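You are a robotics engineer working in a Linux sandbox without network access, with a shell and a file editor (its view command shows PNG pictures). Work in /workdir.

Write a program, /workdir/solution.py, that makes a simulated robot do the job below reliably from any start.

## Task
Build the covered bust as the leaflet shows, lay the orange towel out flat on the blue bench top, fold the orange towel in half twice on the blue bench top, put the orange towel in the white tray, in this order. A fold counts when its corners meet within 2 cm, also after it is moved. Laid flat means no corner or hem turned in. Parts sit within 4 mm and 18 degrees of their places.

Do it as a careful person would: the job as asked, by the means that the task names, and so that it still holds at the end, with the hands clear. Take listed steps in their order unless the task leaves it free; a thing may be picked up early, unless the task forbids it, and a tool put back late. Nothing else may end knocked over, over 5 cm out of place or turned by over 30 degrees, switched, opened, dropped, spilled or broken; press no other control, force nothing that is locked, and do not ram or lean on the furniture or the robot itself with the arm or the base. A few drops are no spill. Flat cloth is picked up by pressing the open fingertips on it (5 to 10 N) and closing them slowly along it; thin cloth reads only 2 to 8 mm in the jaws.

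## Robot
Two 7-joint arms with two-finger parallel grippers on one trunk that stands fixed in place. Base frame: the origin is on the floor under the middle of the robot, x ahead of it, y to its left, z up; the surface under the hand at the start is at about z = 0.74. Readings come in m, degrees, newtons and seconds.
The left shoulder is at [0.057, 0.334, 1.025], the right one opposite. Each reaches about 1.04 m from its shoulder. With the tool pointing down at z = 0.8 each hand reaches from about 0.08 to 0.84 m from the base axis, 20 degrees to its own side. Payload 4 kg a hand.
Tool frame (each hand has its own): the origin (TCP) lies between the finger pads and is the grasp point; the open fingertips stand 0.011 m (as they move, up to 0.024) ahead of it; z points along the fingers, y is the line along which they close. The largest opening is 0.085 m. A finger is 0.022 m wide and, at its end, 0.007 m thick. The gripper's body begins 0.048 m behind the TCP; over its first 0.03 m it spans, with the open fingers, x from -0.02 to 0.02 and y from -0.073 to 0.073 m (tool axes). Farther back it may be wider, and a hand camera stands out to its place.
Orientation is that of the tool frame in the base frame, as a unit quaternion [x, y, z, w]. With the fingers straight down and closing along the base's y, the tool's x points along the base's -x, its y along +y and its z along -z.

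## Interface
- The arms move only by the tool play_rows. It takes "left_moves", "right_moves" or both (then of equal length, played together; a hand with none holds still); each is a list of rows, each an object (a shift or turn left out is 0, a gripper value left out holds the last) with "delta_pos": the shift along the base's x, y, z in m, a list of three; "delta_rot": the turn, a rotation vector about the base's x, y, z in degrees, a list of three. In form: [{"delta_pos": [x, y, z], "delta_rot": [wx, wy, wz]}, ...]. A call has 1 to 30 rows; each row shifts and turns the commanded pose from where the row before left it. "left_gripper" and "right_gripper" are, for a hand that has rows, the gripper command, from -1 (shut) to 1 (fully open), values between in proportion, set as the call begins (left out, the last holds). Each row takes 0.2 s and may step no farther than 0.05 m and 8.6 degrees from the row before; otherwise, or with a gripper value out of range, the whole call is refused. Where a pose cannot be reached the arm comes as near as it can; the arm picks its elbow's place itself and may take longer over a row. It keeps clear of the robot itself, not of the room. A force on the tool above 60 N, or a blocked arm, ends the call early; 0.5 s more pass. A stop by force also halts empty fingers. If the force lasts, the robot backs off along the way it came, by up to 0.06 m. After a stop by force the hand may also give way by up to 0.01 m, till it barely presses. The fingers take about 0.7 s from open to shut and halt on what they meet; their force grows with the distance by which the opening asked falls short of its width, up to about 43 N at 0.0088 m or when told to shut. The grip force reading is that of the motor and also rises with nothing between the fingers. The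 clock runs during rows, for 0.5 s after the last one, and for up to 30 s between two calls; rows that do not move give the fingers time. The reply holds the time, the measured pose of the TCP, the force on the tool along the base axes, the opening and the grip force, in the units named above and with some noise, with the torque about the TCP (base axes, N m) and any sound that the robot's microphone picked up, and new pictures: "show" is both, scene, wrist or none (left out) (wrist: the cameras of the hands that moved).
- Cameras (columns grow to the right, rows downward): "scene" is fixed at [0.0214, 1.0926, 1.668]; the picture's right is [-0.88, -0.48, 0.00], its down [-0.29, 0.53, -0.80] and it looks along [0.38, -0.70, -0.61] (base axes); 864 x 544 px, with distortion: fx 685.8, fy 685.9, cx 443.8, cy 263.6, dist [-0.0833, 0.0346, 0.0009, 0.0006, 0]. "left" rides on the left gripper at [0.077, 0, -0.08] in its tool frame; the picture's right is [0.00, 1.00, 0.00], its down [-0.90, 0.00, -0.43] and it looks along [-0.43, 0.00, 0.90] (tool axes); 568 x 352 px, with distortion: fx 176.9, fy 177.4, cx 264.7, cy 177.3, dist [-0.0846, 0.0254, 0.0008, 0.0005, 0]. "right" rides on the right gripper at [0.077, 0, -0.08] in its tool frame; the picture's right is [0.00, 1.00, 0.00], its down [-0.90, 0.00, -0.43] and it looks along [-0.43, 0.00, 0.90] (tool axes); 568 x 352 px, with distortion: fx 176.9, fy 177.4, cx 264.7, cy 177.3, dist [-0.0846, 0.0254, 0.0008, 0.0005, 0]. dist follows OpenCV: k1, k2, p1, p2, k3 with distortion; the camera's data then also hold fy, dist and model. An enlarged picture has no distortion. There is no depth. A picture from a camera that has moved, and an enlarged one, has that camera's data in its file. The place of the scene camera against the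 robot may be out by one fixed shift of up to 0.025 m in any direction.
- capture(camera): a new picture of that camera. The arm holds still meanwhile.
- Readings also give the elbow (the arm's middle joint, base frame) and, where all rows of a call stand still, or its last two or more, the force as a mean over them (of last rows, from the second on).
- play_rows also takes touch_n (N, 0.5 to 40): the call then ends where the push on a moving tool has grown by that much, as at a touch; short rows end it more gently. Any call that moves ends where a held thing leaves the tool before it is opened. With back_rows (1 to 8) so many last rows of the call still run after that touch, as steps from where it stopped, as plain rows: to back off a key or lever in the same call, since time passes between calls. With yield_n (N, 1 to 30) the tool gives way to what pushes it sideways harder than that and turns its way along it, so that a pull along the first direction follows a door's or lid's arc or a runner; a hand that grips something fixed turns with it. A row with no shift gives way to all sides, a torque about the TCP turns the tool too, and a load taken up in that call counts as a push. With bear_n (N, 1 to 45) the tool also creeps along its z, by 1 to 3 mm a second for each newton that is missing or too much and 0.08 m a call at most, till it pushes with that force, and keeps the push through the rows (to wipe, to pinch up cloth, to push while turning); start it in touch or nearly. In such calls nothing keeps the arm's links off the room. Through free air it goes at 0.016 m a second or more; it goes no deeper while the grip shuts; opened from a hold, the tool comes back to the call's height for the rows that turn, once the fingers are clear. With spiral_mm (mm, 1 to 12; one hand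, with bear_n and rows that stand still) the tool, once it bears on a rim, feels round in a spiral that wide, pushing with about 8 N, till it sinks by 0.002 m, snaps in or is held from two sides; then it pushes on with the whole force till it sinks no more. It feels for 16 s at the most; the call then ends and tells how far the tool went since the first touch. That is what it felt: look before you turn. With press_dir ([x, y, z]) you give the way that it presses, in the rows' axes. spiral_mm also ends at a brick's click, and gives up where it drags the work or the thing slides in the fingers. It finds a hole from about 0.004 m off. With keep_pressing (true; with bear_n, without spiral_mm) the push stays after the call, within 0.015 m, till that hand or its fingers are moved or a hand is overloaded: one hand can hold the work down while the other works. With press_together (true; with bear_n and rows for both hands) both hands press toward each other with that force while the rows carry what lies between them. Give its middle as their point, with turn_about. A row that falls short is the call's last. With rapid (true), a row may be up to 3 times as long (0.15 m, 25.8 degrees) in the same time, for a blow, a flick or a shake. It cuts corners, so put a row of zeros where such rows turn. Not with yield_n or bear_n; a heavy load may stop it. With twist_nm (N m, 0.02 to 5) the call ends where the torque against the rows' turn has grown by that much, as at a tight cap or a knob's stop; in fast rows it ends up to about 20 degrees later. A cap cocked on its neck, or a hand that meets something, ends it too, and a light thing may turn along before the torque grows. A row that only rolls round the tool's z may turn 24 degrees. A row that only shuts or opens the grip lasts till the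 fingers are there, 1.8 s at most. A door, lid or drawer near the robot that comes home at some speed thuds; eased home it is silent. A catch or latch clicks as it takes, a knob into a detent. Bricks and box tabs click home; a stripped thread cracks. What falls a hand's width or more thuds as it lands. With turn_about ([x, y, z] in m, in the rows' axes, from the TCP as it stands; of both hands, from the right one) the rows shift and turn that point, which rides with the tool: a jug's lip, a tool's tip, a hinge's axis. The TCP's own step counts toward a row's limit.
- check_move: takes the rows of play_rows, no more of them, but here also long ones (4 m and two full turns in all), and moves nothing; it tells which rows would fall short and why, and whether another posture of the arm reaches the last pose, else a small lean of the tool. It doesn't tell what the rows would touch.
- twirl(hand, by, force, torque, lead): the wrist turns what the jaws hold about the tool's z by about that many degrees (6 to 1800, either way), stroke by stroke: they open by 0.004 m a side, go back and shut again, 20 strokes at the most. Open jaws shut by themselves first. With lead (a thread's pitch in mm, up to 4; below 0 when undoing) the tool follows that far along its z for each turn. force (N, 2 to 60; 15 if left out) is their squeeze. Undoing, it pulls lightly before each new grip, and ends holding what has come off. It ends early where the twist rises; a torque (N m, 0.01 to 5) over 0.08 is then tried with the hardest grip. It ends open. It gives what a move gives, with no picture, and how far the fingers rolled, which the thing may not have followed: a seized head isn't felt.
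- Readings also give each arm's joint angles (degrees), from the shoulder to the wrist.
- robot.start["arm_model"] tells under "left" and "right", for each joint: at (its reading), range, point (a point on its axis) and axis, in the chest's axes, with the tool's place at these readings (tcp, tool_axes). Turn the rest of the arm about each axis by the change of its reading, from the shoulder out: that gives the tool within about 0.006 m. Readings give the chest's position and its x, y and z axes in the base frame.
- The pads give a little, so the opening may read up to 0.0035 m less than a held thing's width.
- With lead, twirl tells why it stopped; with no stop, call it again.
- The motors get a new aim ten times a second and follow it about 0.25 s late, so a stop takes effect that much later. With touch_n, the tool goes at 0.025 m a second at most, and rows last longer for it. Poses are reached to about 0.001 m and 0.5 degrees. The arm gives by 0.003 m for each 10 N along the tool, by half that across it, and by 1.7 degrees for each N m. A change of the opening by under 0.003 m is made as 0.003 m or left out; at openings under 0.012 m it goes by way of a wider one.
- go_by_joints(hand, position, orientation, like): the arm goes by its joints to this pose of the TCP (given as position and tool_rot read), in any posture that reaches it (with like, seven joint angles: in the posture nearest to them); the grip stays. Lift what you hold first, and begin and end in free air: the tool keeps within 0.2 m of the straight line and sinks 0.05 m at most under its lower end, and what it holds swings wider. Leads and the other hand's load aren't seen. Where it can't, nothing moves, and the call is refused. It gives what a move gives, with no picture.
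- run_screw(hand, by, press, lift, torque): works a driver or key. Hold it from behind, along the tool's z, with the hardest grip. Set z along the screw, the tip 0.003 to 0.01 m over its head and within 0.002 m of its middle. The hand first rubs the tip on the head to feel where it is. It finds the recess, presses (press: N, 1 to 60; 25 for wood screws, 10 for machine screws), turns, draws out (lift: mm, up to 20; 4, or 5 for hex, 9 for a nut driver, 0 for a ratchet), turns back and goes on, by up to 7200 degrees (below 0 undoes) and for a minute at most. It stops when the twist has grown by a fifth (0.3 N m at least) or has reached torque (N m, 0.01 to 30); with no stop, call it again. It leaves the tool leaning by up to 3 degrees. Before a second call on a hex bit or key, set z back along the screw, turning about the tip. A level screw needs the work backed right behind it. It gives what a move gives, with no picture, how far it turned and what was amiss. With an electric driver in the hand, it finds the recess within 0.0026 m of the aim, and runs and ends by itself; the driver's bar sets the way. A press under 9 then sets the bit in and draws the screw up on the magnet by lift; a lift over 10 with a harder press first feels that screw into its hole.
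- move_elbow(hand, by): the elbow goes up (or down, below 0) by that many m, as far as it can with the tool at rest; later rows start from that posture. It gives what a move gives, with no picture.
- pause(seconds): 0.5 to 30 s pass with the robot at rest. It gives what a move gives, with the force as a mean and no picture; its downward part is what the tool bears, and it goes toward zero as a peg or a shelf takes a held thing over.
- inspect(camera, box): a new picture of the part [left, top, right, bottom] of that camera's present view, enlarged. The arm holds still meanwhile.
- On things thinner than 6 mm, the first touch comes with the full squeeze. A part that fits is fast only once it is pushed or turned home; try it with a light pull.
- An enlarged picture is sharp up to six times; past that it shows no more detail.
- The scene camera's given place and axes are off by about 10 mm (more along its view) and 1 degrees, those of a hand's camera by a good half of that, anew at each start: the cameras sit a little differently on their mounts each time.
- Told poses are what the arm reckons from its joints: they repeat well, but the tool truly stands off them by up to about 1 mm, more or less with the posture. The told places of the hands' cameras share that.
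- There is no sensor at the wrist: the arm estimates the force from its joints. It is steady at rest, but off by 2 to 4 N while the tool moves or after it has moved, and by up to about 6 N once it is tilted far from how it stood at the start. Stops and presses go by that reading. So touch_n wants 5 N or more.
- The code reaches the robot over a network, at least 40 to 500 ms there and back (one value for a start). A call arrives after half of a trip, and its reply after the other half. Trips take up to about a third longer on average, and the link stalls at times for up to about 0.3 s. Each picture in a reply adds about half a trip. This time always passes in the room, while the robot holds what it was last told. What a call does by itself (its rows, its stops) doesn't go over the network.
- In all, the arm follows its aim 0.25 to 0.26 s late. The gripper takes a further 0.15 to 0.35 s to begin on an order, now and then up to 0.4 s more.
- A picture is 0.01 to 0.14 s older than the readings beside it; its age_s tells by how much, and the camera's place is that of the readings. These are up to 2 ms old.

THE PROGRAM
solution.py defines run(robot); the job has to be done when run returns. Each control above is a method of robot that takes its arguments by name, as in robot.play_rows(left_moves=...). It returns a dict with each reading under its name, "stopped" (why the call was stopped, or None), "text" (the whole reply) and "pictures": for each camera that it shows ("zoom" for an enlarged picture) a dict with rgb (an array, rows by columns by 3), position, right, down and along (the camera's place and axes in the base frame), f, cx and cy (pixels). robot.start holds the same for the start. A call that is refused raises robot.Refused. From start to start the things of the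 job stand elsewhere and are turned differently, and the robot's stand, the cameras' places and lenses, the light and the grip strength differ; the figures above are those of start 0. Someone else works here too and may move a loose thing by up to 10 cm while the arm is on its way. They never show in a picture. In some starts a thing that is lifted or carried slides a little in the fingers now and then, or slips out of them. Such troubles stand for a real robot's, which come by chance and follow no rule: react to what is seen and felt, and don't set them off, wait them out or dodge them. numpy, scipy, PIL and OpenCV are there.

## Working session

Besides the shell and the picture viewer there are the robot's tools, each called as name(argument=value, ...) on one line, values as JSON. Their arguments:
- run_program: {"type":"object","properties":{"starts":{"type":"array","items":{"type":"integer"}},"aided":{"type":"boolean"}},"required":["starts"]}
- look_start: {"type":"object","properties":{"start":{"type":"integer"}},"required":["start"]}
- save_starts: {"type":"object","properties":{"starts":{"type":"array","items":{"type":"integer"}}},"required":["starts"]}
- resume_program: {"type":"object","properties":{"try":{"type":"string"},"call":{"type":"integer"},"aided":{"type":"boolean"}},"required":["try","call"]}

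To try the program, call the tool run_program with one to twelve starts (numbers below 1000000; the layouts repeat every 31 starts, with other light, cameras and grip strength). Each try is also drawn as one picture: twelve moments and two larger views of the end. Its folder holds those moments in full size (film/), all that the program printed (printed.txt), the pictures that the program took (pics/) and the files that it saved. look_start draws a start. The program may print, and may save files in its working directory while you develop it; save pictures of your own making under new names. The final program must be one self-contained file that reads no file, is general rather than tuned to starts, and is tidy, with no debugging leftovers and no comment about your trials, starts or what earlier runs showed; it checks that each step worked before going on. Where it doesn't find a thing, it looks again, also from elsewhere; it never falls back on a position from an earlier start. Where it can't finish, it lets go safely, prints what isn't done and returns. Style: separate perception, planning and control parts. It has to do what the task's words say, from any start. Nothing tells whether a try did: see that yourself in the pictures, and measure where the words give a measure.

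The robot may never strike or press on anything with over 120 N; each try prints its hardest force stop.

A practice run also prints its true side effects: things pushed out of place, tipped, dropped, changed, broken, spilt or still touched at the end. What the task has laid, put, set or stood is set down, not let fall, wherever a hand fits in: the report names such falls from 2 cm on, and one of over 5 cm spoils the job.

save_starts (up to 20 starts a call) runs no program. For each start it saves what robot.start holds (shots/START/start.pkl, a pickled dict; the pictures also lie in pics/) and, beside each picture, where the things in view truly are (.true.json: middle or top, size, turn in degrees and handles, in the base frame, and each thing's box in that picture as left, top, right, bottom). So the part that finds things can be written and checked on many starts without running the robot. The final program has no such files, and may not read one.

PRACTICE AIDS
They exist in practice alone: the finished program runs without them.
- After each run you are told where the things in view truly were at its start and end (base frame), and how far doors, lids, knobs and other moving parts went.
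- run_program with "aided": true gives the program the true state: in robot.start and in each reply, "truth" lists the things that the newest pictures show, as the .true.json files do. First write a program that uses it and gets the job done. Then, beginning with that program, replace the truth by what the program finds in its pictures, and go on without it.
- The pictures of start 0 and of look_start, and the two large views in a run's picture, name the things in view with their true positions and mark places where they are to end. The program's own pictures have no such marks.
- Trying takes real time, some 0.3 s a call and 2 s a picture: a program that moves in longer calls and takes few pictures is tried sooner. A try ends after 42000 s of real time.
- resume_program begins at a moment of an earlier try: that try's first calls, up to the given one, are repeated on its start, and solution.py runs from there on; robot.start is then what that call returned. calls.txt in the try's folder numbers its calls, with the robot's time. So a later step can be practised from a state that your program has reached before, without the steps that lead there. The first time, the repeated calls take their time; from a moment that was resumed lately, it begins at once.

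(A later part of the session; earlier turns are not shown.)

```bash
cd /workdir && cat src/45_cloth_plan.py src/50_control.py
```

```text
# ======================================================================================
# Planning: pinches of the towel and the paths that lay it
# ======================================================================================

PINCH_OPENING = 0.038
PINCH_DEPTH = 0.035
PINCH_INSET = 0.013
HEM_MARGIN = 0.045
STROKE = 0.045
SHUT_FINGERTIP = 0.0238
# spot: where the fingers meet; inward: from the edge into the cloth, where only the outer finger is to move, else zero
Pinch = namedtuple("Pinch", "spot inward opening", defaults=(np.zeros(2), PINCH_OPENING))
# front: the x of the bench's front edge; middle: the y about which the towel is laid; columns: what stands round it
Site = namedtuple("Site", "front middle columns")


def find_site(plan, columns):
    """The strip of the bench, from its front edge on, that has room for the open towel and suits both arms best."""
    spots = plan.grid.spots(plan.top)
    front = spots[np.abs(spots[:, 1]) < 0.1, 0].min()
    beside = columns[columns[:, 0] - columns[:, 2] < front + TOWEL_WIDTH + 0.02]
    middles = np.arange(-0.3, 0.2, 0.005)
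    gaps = np.abs(middles[:, None] - beside[:, 1]) - beside[:, 2] - TOWEL_LENGTH / 2 - 0.2 * (beside[:, 3] - BENCH_Z)
    middle = middles[np.argmax(np.minimum(gaps.min(axis=1, initial=1.0), 0.04) - 0.1 * np.abs(middles))]
    return Site(front, middle, columns)


def fingertips_at(spot, attitude, height=0.0):
    """The waypoint that puts the lowest edge of the fingertips at that spot and height."""
    along = tool_rotation(attitude).apply(UP)
    return at_height(spot, height + 0.011 * np.linalg.norm(along[:2])) - along * SHUT_FINGERTIP, attitude


def raised(waypoint, by):
    return waypoint[0] + by * UP, waypoint[1]


def shifted(waypoint, by):
    return waypoint[0] + np.r_[by, 0], waypoint[1]


def hand_over(hand, spot, height, yaw, site, lean=(0.0, 0.0)):
    """The waypoint with the fingertips there, leaned further if a tall neighbour or the arm's length asks for it."""
    azimuth = heading(spot - SHOULDER[hand][:2])
    yaw = azimuth + SIDE[hand] * np.clip(SIDE[hand] * (yaw - azimuth), 20, 305)
    tall = site.columns[site.columns[:, 3] > BENCH_Z + 0.1]
    toward = min(tall[:, :2] - spot, key=np.linalg.norm, default=np.zeros(2))
    for extra in range(0, 30, 5):
        waypoint = fingertips_at(spot, np.r_[yaw, lean + extra * unit(toward)], height)
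        if clearance(waypoint, hand_balls(PINCH_OPENING), tall) > 0.018:
            break
    return fingertips_at(spot, leaned_to_reach(hand, *waypoint)[1], height)


def workable(paths, site, opening=PINCH_OPENING, gap=0.004):
    """Whether all waypoints of the paths {hand: waypoints} are within reach and clear of the things round the site."""
    return all(reachable(hand, *waypoint) and clearance(waypoint, hand_balls(opening), site.columns) > gap
               for hand, path in paths.items() for waypoint in path)


def open_fingers(pinch, waypoint):
    """Where the hand comes down for the pinch that ends at the waypoint."""
    return shifted(waypoint, -pinch.inward * pinch.opening / 2)


def approaches(holds):
    """Paths from high above down to where the open fingers are about to touch; holds are {hand: (pinch, waypoint)}."""
    return {hand: [leaned_to_reach(hand, *raised(open_fingers(*hold), by)) for by in (0.24, 0.11, 0.04, 0.007)]
            for hand, hold in holds.items()}


def pinch_waypoints(hand, pinch, site):
    """The ways (cost, waypoint) in which the hand can make the pinch with both fingertips level."""
    for turn, pitch in product((90, -90), range(-40, 41, 8)):
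        yaw = heading(pinch.inward) + turn
        waypoint = fingertips_at(pinch.spot, unwound(hand, at_height(pinch.spot, 0), np.r_[yaw, pitch * direction(yaw)]))
        start = open_fingers(pinch, waypoint)
        if workable({hand: [start, raised(start, 0.05), raised(waypoint, 0.002)]}, site):
            yield abs(pitch) / 8, waypoint


def corner_pinch(corner, hem=None):
    """A pinch across the corner's tip, or else square to that one of its hems."""
    if hem is None:
        inward = unit(corner.hems.sum(axis=0))
        return Pinch(corner.tip + (PINCH_DEPTH + 0.008) * inward, inward)
    along, other = corner.hems[hem], corner.hems[1 - hem]
    inward = unit(other - (other @ along) * along)
    return Pinch(corner.tip + PINCH_INSET * along + PINCH_DEPTH * other, inward)


def on_the_bench(pinch, site):
    return min(pinch.spot[0], pinch.spot[0] - pinch.opening * pinch.inward[0]) > site.front + 0.002


def hem_pinches(cloth):
    """Pairs of pinches (worth, pinches, short) on what may be one hem: at both its corners, or at one and farther along."""
    for one, two in combinations(cloth.corners, 2):
        length, line = np.linalg.norm(two.tip - one.tip), unit(two.tip - one.tip)
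        hems = np.argmax(one.hems @ line), np.argmin(two.hems @ line)
        askew = np.degrees(np.arccos(np.clip([one.hems[hems[0]] @ line, -two.hems[hems[1]] @ line], -1, 1)))
        short = hems[0] == one.striped, hems[1] == two.striped
        full = TOWEL_WIDTH if short[0] else TOWEL_LENGTH
        worth = (np.sqrt(one.score * two.score) * np.exp(-(askew @ askew) / 50 ** 2)
                 * np.interp(length / full, [0.5, 0.7, 0.9, 1.04, 1.1], [0, 0.6, 1, 1, 0])
                 * (0.1 if short[0] != short[1] else 0.7 if short[0] else 1) * (1 if hems[0] != hems[1] else 0.5))
        yield worth, [corner_pinch(one, hems[0]), corner_pinch(two, hems[1])], any(short)
    for corner, hem in product(cloth.corners, (0, 1)):
        points = cloth.hem_from(corner, hem)
        length = np.linalg.norm(points[-1] - corner.tip)
        if length > 0.14:
            first = corner_pinch(corner, hem)
            inward = turned(unit(points[-1] - points[-6]), 90)
            inward *= np.sign(inward @ first.inward)
            worth = corner.score * np.interp(length, [0.14, 0.25], [0.28, 0.38])
            yield worth, [first, Pinch(points[-3] + PINCH_DEPTH * inward, inward)], hem == corner.striped


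def long_side_pinches(cloth):
    """Pairs of pinches (worth, pinches, short) at the ends of the near and the far side of a towel that lies open."""
    for side, inward in ((0, cloth.box.axes[0]), (2, -cloth.box.axes[0])):
        gaps, points = cloth.shortfall(side), np.linspace(*cloth.box.corners[side:side + 2], 25)
        ends = np.argmin(gaps[:3] + [0, 0.007, 0.014]), 24 - np.argmin(gaps[:-4:-1] + [0, 0.007, 0.014])
        along = unit(points[-1] - points[0])
        tips = [cloth.outline[np.linalg.norm(cloth.outline - points[end], axis=1).argmin()] for end in ends]
        yield (1 - 8 * (gaps[0] + gaps[-1]),
               [Pinch(tip + way * PINCH_INSET * along + PINCH_DEPTH * inward, inward) for tip, way in zip(tips, (1, -1))], False)


def gap_between(waypoints):
    """The least gap between the two hands."""
    balls = hand_balls(PINCH_OPENING)
    left, right = (position + tool_rotation(attitude).apply(balls[:, :3]) for position, attitude in waypoints)
    return (np.linalg.norm(left[:, None] - right, axis=2) - balls[:, 3] - balls[:, 3:]).min()


def hoisting_paths(holds, site):
    """Paths that take two pinches up and side by side, with the pads facing the robot."""
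    left, right = (holds[hand][0].spot for hand in SIDE)
    span, swing = np.linalg.norm(left - right), wrap(90 - heading(left - right))
    start, end = (left + right) / 2, np.array([site.front + 0.1, site.middle])
    paths = {hand: [] for hand in SIDE}
    for (hand, side), share in product(SIDE.items(), np.linspace(0, 1, 5)):
        pinch, (_, attitude) = holds[hand]
        turn = swing + wrap(-heading(pinch.inward) - swing, 180)
        spot = start + share * (end - start) + side * span / 2 * direction(90 - (1 - share) * swing)
        paths[hand].append(hand_over(hand, spot, 0.08 + 0.24 * share, attitude[0] + share * turn, site, (1 - share) * attitude[1:]))
    return paths


def two_hand_holds(pinches, site):
    """Holds of two pinches and the hoisting paths on from them, the handiest first."""
    options = []
    for order in (pinches, pinches[::-1]):
        crossing = abs(wrap(heading(order[0].spot - order[1].spot) - 90))
        for ways in product(*(pinch_waypoints(hand, pinch, site) for hand, pinch in zip(SIDE, order))):
            gap = gap_between([waypoint for _, waypoint in ways])
            if crossing < 115 and gap > 0.012:
                holds = {hand: (pinch, waypoint) for hand, pinch, (_, waypoint) in zip(SIDE, order, ways)}
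                options.append((sum(cost for cost, _ in ways) + crossing / 30 - 50 * min(gap, 0.06), holds))
    for _, holds in sorted(options, key=lambda option: option[0]):
        paths = hoisting_paths(holds, site)
        if workable(paths, site) and min(map(gap_between, zip(*paths.values()))) > 0.012:
            yield holds, paths


def paths_across_front(site, span, yaws, course):
    """Paths of the two hands side by side through a course of (distance from the front edge, height)."""
    return {hand: [hand_over(hand, np.array([site.front + ahead, site.middle + side * span / 2]), height, yaws[hand], site)
                   for ahead, height in course] for hand, side in SIDE.items()}


def forward_paths(site, span, yaws):
    """Paths that lay a hanging sheet by drawing it up over the bench's front edge."""
    beyond = site.columns[np.abs(site.columns[:, 1] - site.middle) < span / 2 + 0.02]
    end = min(HEM_MARGIN + TOWEL_WIDTH - PINCH_DEPTH, beyond[:, 0].min(initial=2.0) - site.front - 0.04)
    course = [(-0.05, 0.28), (-0.05, 0.09), (0.03, 0.04), (0.14, 0.03), (end - 0.03, 0.02), (end, 0.005)]
    return paths_across_front(site, span, yaws, course)


def sideways_paths(site, span, yaws, inward):
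    """Paths (and their way along y) that swing a hanging sheet round and lay it across the bench, the best first."""
    x = site.front + HEM_MARGIN + PINCH_INSET + max(span, 0.2) / 2
    course = [(0.5, -0.08, 0.37), (0.9, -0.17, 0.37), (1, -0.18, 0.33), (1, -0.11, 0.27), (1, 0, 0.16), (1, 0.12, 0.03), (1, 0.165, 0.005)]
    options = sorted(product((90, -90, 65, -65), (1, -1), (15, 30, 40)),
                     key=lambda option: option[2] - abs(option[0]) + option[1] * (20 * turned(inward, option[0])[1] - 3))
    for swing, way, lean in options:
        paths = {hand: [hand_over(hand, [x, site.middle + way * ahead] + side * span / 2 * direction(90 + share * swing),
                                  height, yaws[hand] + share * swing, site, (0, -side * share * lean))
                        for share, ahead, height in course] for hand, side in SIDE.items()}
        if workable(paths, site):
            yield paths, way


def trailing_path(hand, start, middle, site):
    """The path that hangs the towel from one pinch and then lays it across the bench toward the hand's own side."""
    yaw, x = SIDE[hand] * 180, site.front + 0.135
    end = site.middle + (0.27 if hand == "left" else -0.16)
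    above = [(middle + start[0][:2]) / 2, (middle + [x, site.middle]) / 2]
    return [raised(start, 0.06), hand_over(hand, above[0], 0.22, (2 * start[1][0] + yaw) / 3, site),
            hand_over(hand, above[1], 0.4, (start[1][0] + 2 * yaw) / 3, site),
            *(hand_over(hand, np.array([x, end - SIDE[hand] * back]), height, yaw, site)
              for back, height in ((0.43, 0.45), (0.42, 0.4), (0.35, 0.32), (0.2, 0.16), (0.07, 0.03), (0, 0.005)))]


def one_hand_holds(cloth, site):
    """Holds by which to hang the towel from one hand, those at its own corners first."""
    pinches = [(corner.score, corner_pinch(corner)) for corner in cloth.corners]
    for point in cloth.outline[::40]:
        inward = unit(cloth.middle - point)
        pinches.append((np.linalg.norm(cloth.middle - point) - 0.3, Pinch(point + PINCH_DEPTH * inward, inward)))
    options = []
    for (score, pinch), hand in product(pinches, SIDE):
        for cost, waypoint in pinch_waypoints(hand, pinch, site) if on_the_bench(pinch, site) else ():
            trails = SIDE[hand] * turned(pinch.inward, SIDE[hand] * 180 - waypoint[1][0])[1] < 0
            options.append((cost - 10 * score - 2 * trails, {hand: (pinch, waypoint)}))
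    return [holds for _, holds in sorted(options, key=lambda option: option[0])]


def smoothing_drag(cloth, site, suspect, tried):
    """A drag of the open towel away from its worst side, which unrolls what is turned under there; or None.

    Returns that side and, for each hand, the waypoint at which it presses and its shift. The suspect side goes first.
    """
    corners, axes, sides = cloth.box
    lacking = np.maximum([TOWEL_WIDTH, TOWEL_LENGTH] - sides, 0)
    missing = {side: cloth.shortfall(side).max() + lacking[side % 2] for side in {0, 1, 2, 3} - tried}
    for side in sorted(missing, key=lambda side: 0.003 * (side % 2) - 0.008 * (side == suspect) - missing[side]):
        way, leading = axes[side % 2] * (1 if side < 2 else -1), corners[[side - 2, side - 1]]
        aims = dict(zip(SIDE, leading[np.argsort(-leading[:, 1])]))
        if side % 2:
            aims = {"left" if way[1] > 0 else "right": leading.mean(axis=0)}
        for length in np.arange(np.clip(2 * missing[side], 0.035, 0.07), 0.02, -0.01) if missing[side] > 0.008 else ():
            drags = {}
            for hand, aim in aims.items():
                aim = aim + [max(site.front + 0.012 - aim[0] - length * way[0], 0), 0]
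                waypoint = hand_over(hand, cloth.nearest_inside(aim, 0.014), 0, SIDE[hand] * 90, site)
                drags[hand] = waypoint, length * way + 0.004 * SIDE[hand] * axes[1]
            if workable({hand: [start, shifted(start, by)] for hand, (start, by) in drags.items()}, site, 0.012, 0.008):
                return side, drags
    return None


# ======================================================================================
# Planning: the folds and the way into the tray
# ======================================================================================
# A fold pinches up the line of the crease, lets both halves hang in front of the bench and draws them back onto it.

FOLD_OPENING = 0.05
Fold = namedtuple("Fold", "holds hoist lay")


def first_fold(cloth, site):
    """The fold along the towel's length."""
    corners, _ = cloth.quadrilateral
    ends = {"left": corners[[0, 3]].mean(axis=0), "right": corners[[1, 2]].mean(axis=0)}
    along, inset = unit(ends["left"] - ends["right"]), 0.017
    span, yaws = np.linalg.norm(ends["left"] - ends["right"]) - 2 * inset, {hand: 90 * side for hand, side in SIDE.items()}
    holds = {}
    for hand, side in SIDE.items():
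        spot = ends[hand] - side * inset * along
        holds[hand] = Pinch(spot, opening=FOLD_OPENING), hand_over(hand, spot, 0, heading(along) - 90 + yaws[hand], site)
    hoist = paths_across_front(site, span, yaws, [(-0.045, 0.16), (-0.045, 0.05)])
    return Fold(holds, {hand: [raised(holds[hand][1], 0.16), *hoist[hand]] for hand in SIDE},
                paths_across_front(site, span, yaws, [(0.02, 0.025), (0.14, 0.02), (0.17, 0.008)]))


def second_fold(cloth, site):
    """The fold across the halved towel. The left hand takes the near end of the crease and swings it to the left."""
    corners, _ = cloth.quadrilateral
    middle, across = corners.mean(axis=0), turned(unit(corners[0] + corners[3] - corners[1] - corners[2]), -90)
    span, swing = 0.11, -90 - heading(across)
    pitches, leans = {"left": 32, "right": 0}, {"left": (0, -24), "right": (0, 6)}

    def waypoint(hand, centre, height, share):
        spot, way = centre - SIDE[hand] * span / 2 * turned(across, share * swing), turned(across, share * swing)
        yaw = unwound(hand, at_height(middle, 0), np.r_[heading(across) + 180, 0, 0])[0] + share * swing
        return fingertips_at(spot, np.r_[yaw, (1 - share) * pitches[hand] * way + share * np.array(leans[hand])], height)

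    def paths(course):
        return {hand: [waypoint(hand, np.array([site.front + ahead, site.middle]), height, 1) for ahead, height in course]
                for hand in SIDE}

    holds = {hand: (Pinch(middle - side * span / 2 * across, opening=FOLD_OPENING), waypoint(hand, middle, 0, 0))
             for hand, side in SIDE.items()}
    hoist = paths([(-0.045, 0.22), (-0.045, 0.06)])
    return Fold(holds, {hand: [waypoint(hand, middle, 0.22, share) for share in (0, 0.5, 1)] + hoist[hand] for hand in SIDE},
                paths([(0.02, 0.03), (0.19, 0.025), (0.22, 0.012)]))


def stowing(cloth, tray, site):
    """The right hand's pinch of the folded towel's crease, and the low path that draws it over the tray's rim."""
    corners, _ = cloth.quadrilateral
    ahead = unit(corners[2] + corners[3] - corners[0] - corners[1])
    crease, end = corners[2:].mean(axis=0) - 0.023 * ahead, placed([0, -0.08, 0], tray)[:2]
    length, way = np.linalg.norm(end - crease), unit(end - crease)
    path = []
    for gone_by in np.linspace(0, length, 15):
        spot = crease + gone_by * way
        lag = 2 * np.arctan(np.tan(np.radians(wrap(heading(ahead) - heading(way))) / 2) * np.exp(-gone_by / 0.11))
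        height = np.interp(turned(spot - tray[:2], -tray[2])[1], [-0.08, 0, 0.06, 0.15, 0.2], [0.016, 0.035, 0.05, 0.05, 0.02])
        path.append(hand_over("right", spot, height if gone_by else 0, heading(way) + np.degrees(lag) - 90, site))
    return {"right": (Pinch(crease, opening=0.06), path[0])}, {"right": path[1:]}


# ======================================================================================
# Control
# ======================================================================================

FULL_OPENING = 0.085
HOME = {hand: (np.array([0.38, side * 0.33, 1.09]), np.array([side * 90.0, 0, 0])) for hand, side in SIDE.items()}
DOWN = [0, 0, -1]
EASY_POSTURE = [0, 10, 0, 95, 0, 75, 75]


def gripper_command(opening):
    return float(np.clip(2 * opening / FULL_OPENING - 1, -1, 1))


class Arms:
    """Moves the two hands along waypoints (position, attitude) and keeps their latest readings."""

    def __init__(self, robot):
        self.robot = robot
        self.reading = robot.start
        self.lens = {hand: robot.start["pictures"][hand] for hand in SIDE}
        self.mount = {hand: np.zeros(6) for hand in SIDE}
        self.bench_tone = {hand: np.zeros(3) for hand in SIDE}
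        self.yaw = {hand: heading(self.position(hand) - SHOULDER[hand])
                    + side * (165 - self.reading[hand + "_joint angles"][6]) for hand, side in SIDE.items()}

    def position(self, hand):
        return np.array(self.reading[hand + "_position"])

    def rotation(self, hand):
        return Rotation.from_quat(self.reading[hand + "_tool_rot"])

    def attitude(self, hand):
        return tool_attitude(self.rotation(hand), self.yaw[hand])

    def waypoint(self, hand):
        return self.position(hand), self.attitude(hand)

    def width(self, hand):
        return self.reading[hand + "_width"]

    def force(self, hand):
        return np.array(self.reading[hand + "_force"])

    def _rows(self, paths, step, turn):
        """Rows that take the hands through their waypoints together, and where they end."""
        now = {hand: self.waypoint(hand) for hand in paths}
        rows = {hand: [] for hand in paths}
        for waypoints in zip(*paths.values()):
            goal = {hand: (now[hand][0] if position is None else np.array(position, float),
                           now[hand][1] if attitude is None else np.r_[attitude, 0.0, 0.0][:3])
                    for hand, (position, attitude) in zip(paths, waypoints)}
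            count = max(1, *(int(np.ceil(max(np.linalg.norm(goal[hand][0] - now[hand][0]) / step,
                                             np.linalg.norm(goal[hand][1] - now[hand][1]) / turn)))
                             for hand in paths))
            for hand in paths:
                attitudes = np.linspace(now[hand][1], goal[hand][1], count + 1)
                for before, after in zip(attitudes, attitudes[1:]):
                    change = tool_rotation(after) * tool_rotation(before).inv()
                    rows[hand].append({"delta_pos": ((goal[hand][0] - now[hand][0]) / count).tolist(),
                                       "delta_rot": change.as_rotvec(degrees=True).tolist()})
            now = goal
        return rows, now

    def follow(self, paths, step=0.045, turn=8.0, opening=None, rest=0, **options):
        """Play paths {hand: waypoints}; None in a waypoint keeps that part. True if all got to their ends."""
        rows, ends = self._rows(paths, step, turn)
        for hand in paths:
            rows[hand] += [{"delta_pos": [0, 0, 0]}] * rest
            if opening is not None:
                options[hand + "_gripper"] = gripper_command(opening)
        chunk = 20 if any(abs(ends[hand][1][0] - self.yaw[hand]) > 150 for hand in paths) else 30
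        for first in range(0, len(rows[hand]), chunk):
            moves = {hand + "_moves": rows[hand][first:first + chunk] for hand in paths}
            self.reading = self.robot.play_rows(**moves, **options)
            for hand in paths:
                self.yaw[hand] = self.attitude(hand)[0]
            if self.reading["stopped"]:
                return False
        return all(np.linalg.norm(self.position(hand) - position) < 0.012
                   and np.linalg.norm(self.attitude(hand) - attitude) < 5 for hand, (position, attitude) in ends.items())

    def go(self, hand, position=None, attitude=None, **options):
        return self.follow({hand: [(position, attitude)]}, **options)

    def shift(self, hand, by, **options):
        return self.go(hand, self.position(hand) + by, **options)

    def grip(self, hands, opening, rest=1, **options):
        """Set the opening with the hands at rest."""
        for hand in hands:
            options[hand + "_moves"] = [{"delta_pos": [0, 0, 0]}] * rest
            options[hand + "_gripper"] = gripper_command(opening)
        self.reading = self.robot.play_rows(**options)

    def pinch(self, pinches):
        """Press the open fingertips down and gather the cloth for the pinches {hand: pinch}, which have one opening."""
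        opening, steps = next(iter(pinches.values())).opening, 4
        self.grip(pinches, opening, rest=5, bear_n=7, press_dir=DOWN)
        for step in range(1, steps + 1):
            orders = {hand + "_gripper": gripper_command(opening * (1 - step / steps)) for hand in pinches}
            for hand, pinch in pinches.items():
                orders[hand + "_moves"] = [{"delta_pos": [*(pinch.inward * opening / 2 / steps).tolist(), 0]}, {"delta_pos": [0, 0, 0]}]
            self.reading = self.robot.play_rows(**orders, bear_n=7, press_dir=DOWN)

    def drag(self, shifts, opening):
        """Press the fingertips lightly on the cloth and slide it by the shifts {hand: shift}."""
        self.grip(shifts, opening, rest=4, bear_n=5, press_dir=DOWN)
        orders = {hand + "_moves": [{"delta_pos": [*(shift / 10).tolist(), 0]}] * 10 for hand, shift in shifts.items()}
        self.reading = self.robot.play_rows(**orders, bear_n=5, press_dir=DOWN)

    def tension(self):
        """Twice the pull of what the hands hold between them."""
        return (self.force("right") - self.force("left")) @ unit(self.position("left") - self.position("right"))

    def can_follow(self, paths):
        rows, _ = self._rows(paths, 0.2, 40)
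        try:
            text = self.robot.check_move(**{hand + "_moves": rows[hand] for hand in paths})["text"]
        except self.robot.Refused:
            return False
        return "short" not in text

    def go_home(self):
        """Raise both hands and draw them in, and undo any awkward posture of the arms."""
        self.follow({hand: [(np.r_[self.position(hand)[:2], max(self.position(hand)[2], 1.0)], None),
                            (HOME[hand][0], [self.yaw[hand]])] for hand in SIDE})
        for hand, (position, attitude) in HOME.items():
            try:
                self.reading = self.robot.go_by_joints(hand=hand, position=position.tolist(), like=EASY_POSTURE,
                                                       orientation=tool_rotation(attitude).as_quat().tolist())
                self.yaw[hand] = attitude[0]
            except self.robot.Refused:
                self.go(hand, position, attitude)

    def look(self, hand, target, radius):
        """An enlarged view of the hand's camera that takes in that radius round the target."""
        lens, rotation = self.lens[hand], self.rotation(hand)
        local = (rotation.inv().apply(target - self.position(hand)) - CAMERA_PLACE) @ CAMERA_AXES
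        flat = local[:2] / local[2]
        flat *= 1 + lens["dist"][0] * (flat @ flat) + lens["dist"][1] * (flat @ flat) ** 2
        size = np.array(lens["rgb"].shape[1::-1])
        half = np.clip(radius * lens["f"] / local[2], size[1] / 12, size[1] / 2)
        middle = np.clip(flat * lens["f"] + [lens["cx"], lens["cy"]], half, size - half)
        return self._enlarge(hand, np.r_[middle - half, middle + half])

    def look_around(self, hand):
        """Four overlapping views that take in what the hand's camera sees clear of the fingers."""
        return [self._enlarge(hand, np.array([left, top, left + 216, top + 134]))
                for top in (0, 100) for left in (70, 244)]

    def _enlarge(self, hand, box):
        reply = self.robot.inspect(camera=hand, box=np.round(box).astype(int).tolist())
        return View(reply["pictures"]["zoom"], self.mount[hand], self.bench_tone[hand])
```

```bash
cd /workdir && cat src/55_work.py src/60_bust.py
```

```text
# ======================================================================================
# Job: knowing the bench and getting about it
# ======================================================================================

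# yaw, lean forward, lean outward, and the spots that the left and the right camera look at
SURVEY = [(30, 0, 0, (0.58, 0.12), (0.58, -0.33)), (95, 12, 0, (0.60, 0.30), (0.60, -0.22)),
          (170, 20, 0, (0.60, 0.45), (0.60, -0.08)), (240, 10, 0, (0.58, 0.30), (0.58, -0.22)),
          (180, 15, 0, (0.58, 0.10), (0.58, -0.38)), (100, 12, 10, (0.62, 0.48), (0.58, -0.12))]


class Workplace:
    """What is known of the things on the bench, and the hands' ways round them."""

    def __init__(self, arms):
        self.arms = arms
        self.plan = None
        self.poses = dict.fromkeys((STAND, *PARTS, COVER))
        self.built = []

    def survey(self, stations=SURVEY):
        """Look the bench over with both hands. The first look also calibrates their cameras."""
        arms, pictures = self.arms, {hand: [] for hand in SIDE}
        arms.go_home()
        for yaw, forward, outward, *spots in stations:
            arms.follow({hand: [viewpoint(at_height(spot, 0), [side * yaw, forward, side * outward], 0.38, 12)]
                         for (hand, side), spot in zip(SIDE.items(), spots)}, rest=1)
            for hand in SIDE:
                pictures[hand].append([view.picture for view in arms.look_around(hand)])
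        arms.follow({hand: [HOME[hand]] for hand in SIDE})
        if self.plan is None:
            for hand in SIDE:
                arms.mount[hand] = fit_mount(pictures[hand])
                arms.bench_tone[hand] = find_bench_tone(sum(pictures[hand], []))
        views = [View(picture, arms.mount[hand], arms.bench_tone[hand])
                 for hand in SIDE for picture in sum(pictures[hand], [])]
        self.plan = BenchPlan(views)
        for thing, old in self.poses.items():
            if thing is STAND and old is not None:
                found = find(views, thing)
                old[:2] = old[:2] if found is None else found[:2]
            elif thing not in self.built:
                self.poses[thing] = find(views, thing)
                debug('surveyed', thing, self.poses[thing])

    def obstacles(self, *but):
        columns = [self.plan.columns()]
        for thing, pose in self.poses.items():
            if thing in self.built and thing not in but:
                columns.append(columns_of(thing, *seat_pose(thing, self.poses[STAND])))
            elif thing not in but and pose is not None:
                columns.append(columns_of(thing, pose))
        return np.vstack(columns)

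    def travel(self, hand, goal, held=None, load=np.zeros((0, 4)), **options):
        """Go to the waypoint over whatever stands in between. The load is balls in the tool frame."""
        balls = np.vstack([hand_balls(max(self.arms.width(hand), options.get("opening", 0))), load])
        path = route(hand, self.arms.waypoint(hand), goal, balls, self.obstacles(held))
        arrived = self.arms.follow({hand: path}, rest=1, **options)
        if not arrived: debug(f'travel short {goal} {self.arms.waypoint(hand)} {self.arms.reading[hand + "_joint angles"]}')
        return arrived

    def view_of(self, hand, spot, radius, height=0.3, aside=(0, 0)):
        """A view of the spot from that height and that far aside, or from as near there as the hand gets."""
        target = at_height(spot, 0.02)
        for extra in (0, 0.05, 0.1):
            goal = best_viewpoint(hand, target, np.r_[aside, height + extra], self.arms.yaw[hand], self.obstacles())
            if goal is not None:
                self.travel(hand, goal, opening=FULL_OPENING)
                break
        return self.arms.look(hand, target, radius)


# ======================================================================================
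# Job: the bust
# ======================================================================================


class Bust:
    """Builds the bust on its stand with the left hand and covers it."""

    hand = "left"
    order = (*PARTS, COVER)

    def __init__(self, place):
        self.place, self.arms, self.poses = place, place.arms, place.poses
        self.nose_seen = False

    def build(self):
        built = self.place.built
        for _ in range(16):
            goal = self.check_stand()
            if len(built) == len(self.order):
                return
            self.add(self.order[len(built)], goal)
        raise Trouble(f"the {self.order[min(len(built), 3)].name} could not be put in its place")

    def sight(self, thing):
        """Look at the thing from above, and more widely if it is not at its last place. Returns the view, or None."""
        near = {STAND: 0.1, COVER: 0.14}.get(thing, 0.06)
        for radius in (near, near + 0.12, near) if self.poses[thing] is not None else ():
            view = self.place.view_of(self.hand, self.poses[thing], radius, 0.36 if thing is COVER else 0.3)
            others = [pose for other, pose in self.poses.items()
                      if other in PARTS and other not in (thing, *self.place.built) and pose is not None]
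            pose = find([view], thing, taken=others)
            debug('sight', thing, pose)
            if pose is not None:
                moved = np.linalg.norm(pose[:2] - self.poses[thing][:2])
                self.poses[thing] = pose if thing is not STAND else np.r_[pose[:2], self.poses[thing][2]]
                if moved < 0.03:
                    return view
            elif radius > near:
                break
        return None

    def locate(self, thing):
        """Find the thing wherever it is, and stand it up if it has fallen over. Returns a view of it."""
        view = self.sight(thing)
        for _ in range(3):
            if view is None:
                self.place.survey(SURVEY[1:4])
                view = self.sight(thing)
            if view is None and thing in PARTS:
                self.poses[thing] = None
                self.stand_up(thing)
                view = self.sight(thing)
        if view is None:
            raise Trouble(f"the {thing.name} was not found upright")
        return view

    def check_stand(self):
        """Look at the stand and at what was last put on it. Returns the pose that the next thing is to have."""
        built = self.place.built
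        if COVER in built:
            view = self.place.view_of(self.hand, self.poses[STAND], 0.14, 0.4)
            debug('cover check', COVER, find([view], COVER, 0.014), 0.014)
            if not gone(view, COVER, *seat_pose(COVER, self.poses[STAND])):
                return None
            built.remove(COVER)
        view = self.locate(STAND)
        nose = nose_heading(view, self.poses[STAND])
        if nose is not None and not (self.nose_seen and abs(wrap(nose - self.poses[STAND][2])) < 3):
            self.poses[STAND][2], self.nose_seen = nose, True
        debug(f'nose {nose}')
        if not self.nose_seen:
            raise Trouble("the lettering of the stand was not found")
        while built and not self.shows_seated(view, built[-1]):
            view = self.place.view_of(self.hand, self.poses[STAND], 0.07, 0.25, (-0.04, 0))
            if not self.shows_seated(view, built[-1]):
                self.poses[built.pop()] = None
        thing = self.order[len(built)]
        goal, level = seat_pose(thing, self.poses[STAND])
        peg = None if thing is COVER else find_peg(view, goal, level + HOLDS[thing].peg)
        debug(f'peg {None if peg is None else 1000 * (peg - goal[:2])}')
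        return goal if peg is None else np.r_[peg, goal[2]]

    def shows_seated(self, view, part):
        pose, level = seat_pose(part, self.poses[STAND])
        inside = silhouette(view, part, pose, level, 0.003)
        share = (mask_of(view, part)[::3, ::3] & inside).sum() / max(inside.sum(), 1)
        debug(f'seated {part.name} {share:.2f}')
        return share > 0.7

    def add(self, thing, goal):
        """One try at taking the thing and setting it in its place."""
        arms, hand, place, hold = self.arms, self.hand, self.place, HOLDS[thing]
        rise, level = 0.16 if thing is COVER else hold.peg + 0.03, hold.seat[1]
        self.locate(thing)
        grasp, goal, gap = choose_grasp(hand, thing, self.poses[thing], goal, level, rise, place.obstacles(thing, *place.built))
        debug(f'grasp {grasp} gap {gap:.3f}')
        if gap < 0.002:
            self.make_room(thing)
            return
        position, attitude = hand_on(hand, thing, grasp, goal, level) if self.pick(thing, grasp) else (None, None)
        if position is None:
            return
        if (self.carry(thing, (position + rise * UP, attitude))
                and not gone(arms.look(hand, at_height(self.poses[STAND], 0.02), 0.09), STAND, self.poses[STAND])
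                and self.insert(thing, position)):
            self.let_go(thing)
            debug('released', thing, goal, level)
            place.built.append(thing)
        elif self.holds(thing):
            if np.linalg.norm((arms.position(hand) - position)[:2]) < 0.02:
                arms.go(hand, np.r_[arms.position(hand)[:2], position[2] + rise], step=0.01)
            self.put_down(thing, grasp, self.poses[thing])
        else:
            debug('LOST')
            arms.go(hand, at_height(arms.position(hand), max(0.24, arms.position(hand)[2] - BENCH_Z)), opening=FULL_OPENING)

    def holds(self, thing):
        return abs(self.arms.width(self.hand) - HOLDS[thing].width) < 0.006

    def pick(self, thing, grasp):
        """Close the hand on the upright thing. False if it is not where it was seen."""
        arms, hand, hold = self.arms, self.hand, HOLDS[thing]
        position, attitude = hand_on(hand, thing, grasp, self.poses[thing])
        above = (0.04 if thing is COVER else thing.height + 0.045 - hold.point[2]) * UP
        if not self.place.travel(hand, (position + above, attitude), opening=hold.opening):
            arms.go_home()
            return False
        if gone(arms.look(hand, position, 0.06), thing, self.poses[thing]):
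            debug('gone')
            return False
        if arms.follow({hand: [(position + 0.6 * above, attitude), (position, attitude)]}, step=0.01, touch_n=10):
            arms.grip([hand], hold.width + 0.003, rest=2)
            arms.grip([hand], 0, rest=3)
            debug('gripped')
            if self.holds(thing):
                return True
        self.let_go(thing)
        return False

    def carry(self, thing, goal):
        arms, hand, balls = self.arms, self.hand, thing.solid.balls
        turn = Rotation.from_euler("z", self.poses[thing][2], degrees=True)
        load = np.c_[(arms.rotation(hand).inv() * turn).apply(balls[:, :3] - HOLDS[thing].point), balls[:, 3] + 0.002]
        arrived = self.place.travel(hand, goal, thing, load, step=0.025, turn=6)
        debug(f'carried {arrived}')
        return arrived and self.holds(thing)

    def insert(self, thing, seat):
        """Feel for the seat with the held thing, straight down so as not to tip it, and press it home.

        The thing may have slid in the fingers, so a stop well below another one also counts as the seat.
        """
        arms, hand, depth = self.arms, self.hand, HOLDS[thing].peg
        if not arms.go(hand, seat + (depth + 0.025) * UP, step=0.005, touch_n=8):
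            arms.shift(hand, 0.02 * UP)
            return False
        stops, offsets = [], list(turned(probe_offsets(), arms.yaw[hand]))
        while offsets and self.holds(thing):
            spot = seat[:2] + offsets.pop(0)
            highest = max([height for height, _ in stops], default=depth)
            arms.go(hand, np.r_[spot, arms.position(hand)[2]], rest=1)
            arms.go(hand, np.r_[spot, seat[2] - 0.001], step=0.002, touch_n=7)
            debug(f'probe {(spot - seat[:2]) * 1000} {1000 * (arms.position(hand) - seat)}')
            for force, sunk in ((15, 0.001), (22, 0.003)) if thing in PARTS else ():
                if arms.position(hand)[2] < seat[2] + highest - sunk:
                    arms.grip([hand], 0, rest=6, bear_n=force, press_dir=DOWN)
                    debug(f'pressed {1000 * (arms.position(hand) - seat)}')
            height = arms.position(hand)[2] - seat[2]
            if height < max(0.5 * depth, highest - 0.7 * depth):
                return height > -0.012 and self.holds(thing)
            stops.append((height, spot - seat[:2]))
            lowest, offset = min(stops, key=lambda stop: stop[0])
            if lowest < height - 0.7 * depth and len(stops) < 30:
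                offsets.insert(0, offset)
            arms.go(hand, np.r_[spot, seat[2] + height + depth + 0.003], step=0.01)
        return False

    def let_go(self, thing):
        self.arms.grip([self.hand], HOLDS[thing].opening, rest=4)
        self.arms.shift(self.hand, 0.06 * UP, step=0.02)

    def put_down(self, thing, grasp, pose):
        """Stand the held thing on the bench."""
        position, attitude = hand_on(self.hand, thing, grasp, pose)
        self.carry(thing, (position + 0.04 * UP, attitude))
        self.arms.go(self.hand, position - 0.004 * UP, attitude, step=0.003, touch_n=7)
        self.let_go(thing)
        self.poses[thing] = pose

    def make_room(self, thing):
        """Move away the loose thing that stands nearest to this one, or else this one itself."""
        place = self.place
        loose = [other for other in self.order if other not in place.built and self.poses[other] is not None]
        loose.sort(key=lambda other: (other is thing, np.linalg.norm(self.poses[other][:2] - self.poses[thing][:2])))
        for other in loose:
            self.locate(other)
            pose, columns = self.poses[other], place.obstacles(other)
            spot = free_spots(place.plan, place.obstacles())[0]
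            grasp, goal, gap = choose_grasp(self.hand, other, pose, np.r_[spot, pose[2]], 0.0, 0.03, columns)
            if gap > 0.002 and self.pick(other, grasp):
                self.put_down(other, grasp, goal)
                return

    def stand_up(self, part):
        """One try at finding a fallen part and standing it up."""
        arms, hand, place = self.arms, self.hand, self.place
        for spot in sorted(place.plan.patches(part.material), key=lambda spot: np.linalg.norm(spot - [0.5, 0.25]))[:4]:
            if not reachable(hand, *leaned_to_reach(hand, at_height(spot, 0.1), np.array([120.0, 0, 0]))):
                continue
            views = [place.view_of(hand, spot, 0.07, 0.24, 0.13 * direction(angle)) for angle in (90, 180, 270)]
            fallen = find_fallen(views + [place.view_of(hand, spot, 0.07)], part, spot)
            debug(f'fallen {spot * 1000} {None if fallen is None else (fallen[0].apply(UP) * 100, fallen[1] * 1000)}', part, np.r_[spot, 0])
            if fallen is None:
                continue
            columns = place.obstacles(part)
            free = free_spots(place.plan, columns)[0]
            moves = righting_moves(hand, part, *fallen, free, columns)
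            for taking, setting, width in islice(moves, 25):
                back = [end[0] - 0.06 * tool_rotation(end[1]).apply(UP) for end in (taking, setting)]
                high = [(at_height(end[0], 0.14), end[1]) for end in (taking, setting)]
                if arms.can_follow({hand: [high[0], taking, *high, setting]}):
                    break
            else:
                continue
            debug(f'righting {taking} {setting} {width}')
            if not (place.travel(hand, (back[0], taking[1]), opening=width + 0.018) or arms.go(hand, back[0], taking[1])):
                return
            arms.go(hand, *taking, step=0.008, touch_n=10)
            arms.grip([hand], width + 0.003, rest=2)
            arms.grip([hand], 0, rest=3)
            debug('righting grip')
            if arms.width(hand) > width / 2:
                arms.shift(hand, 0.06 * UP, step=0.02)
                load = np.array([[0, 0, 0.01, 0.06]])
                if place.travel(hand, (setting[0] + 0.025 * UP, setting[1]), part, load, step=0.025, turn=6):
                    arms.go(hand, setting[0] - 0.004 * UP, step=0.004, touch_n=6)
            debug(f'righting set {1000 * (arms.position(hand) - setting[0])}')
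            arms.grip([hand], min(width + 0.03, FULL_OPENING), rest=4)
            arms.shift(hand, -0.07 * arms.rotation(hand).apply(UP), step=0.015)
            self.poses[part] = np.r_[free, 0]
            return
```

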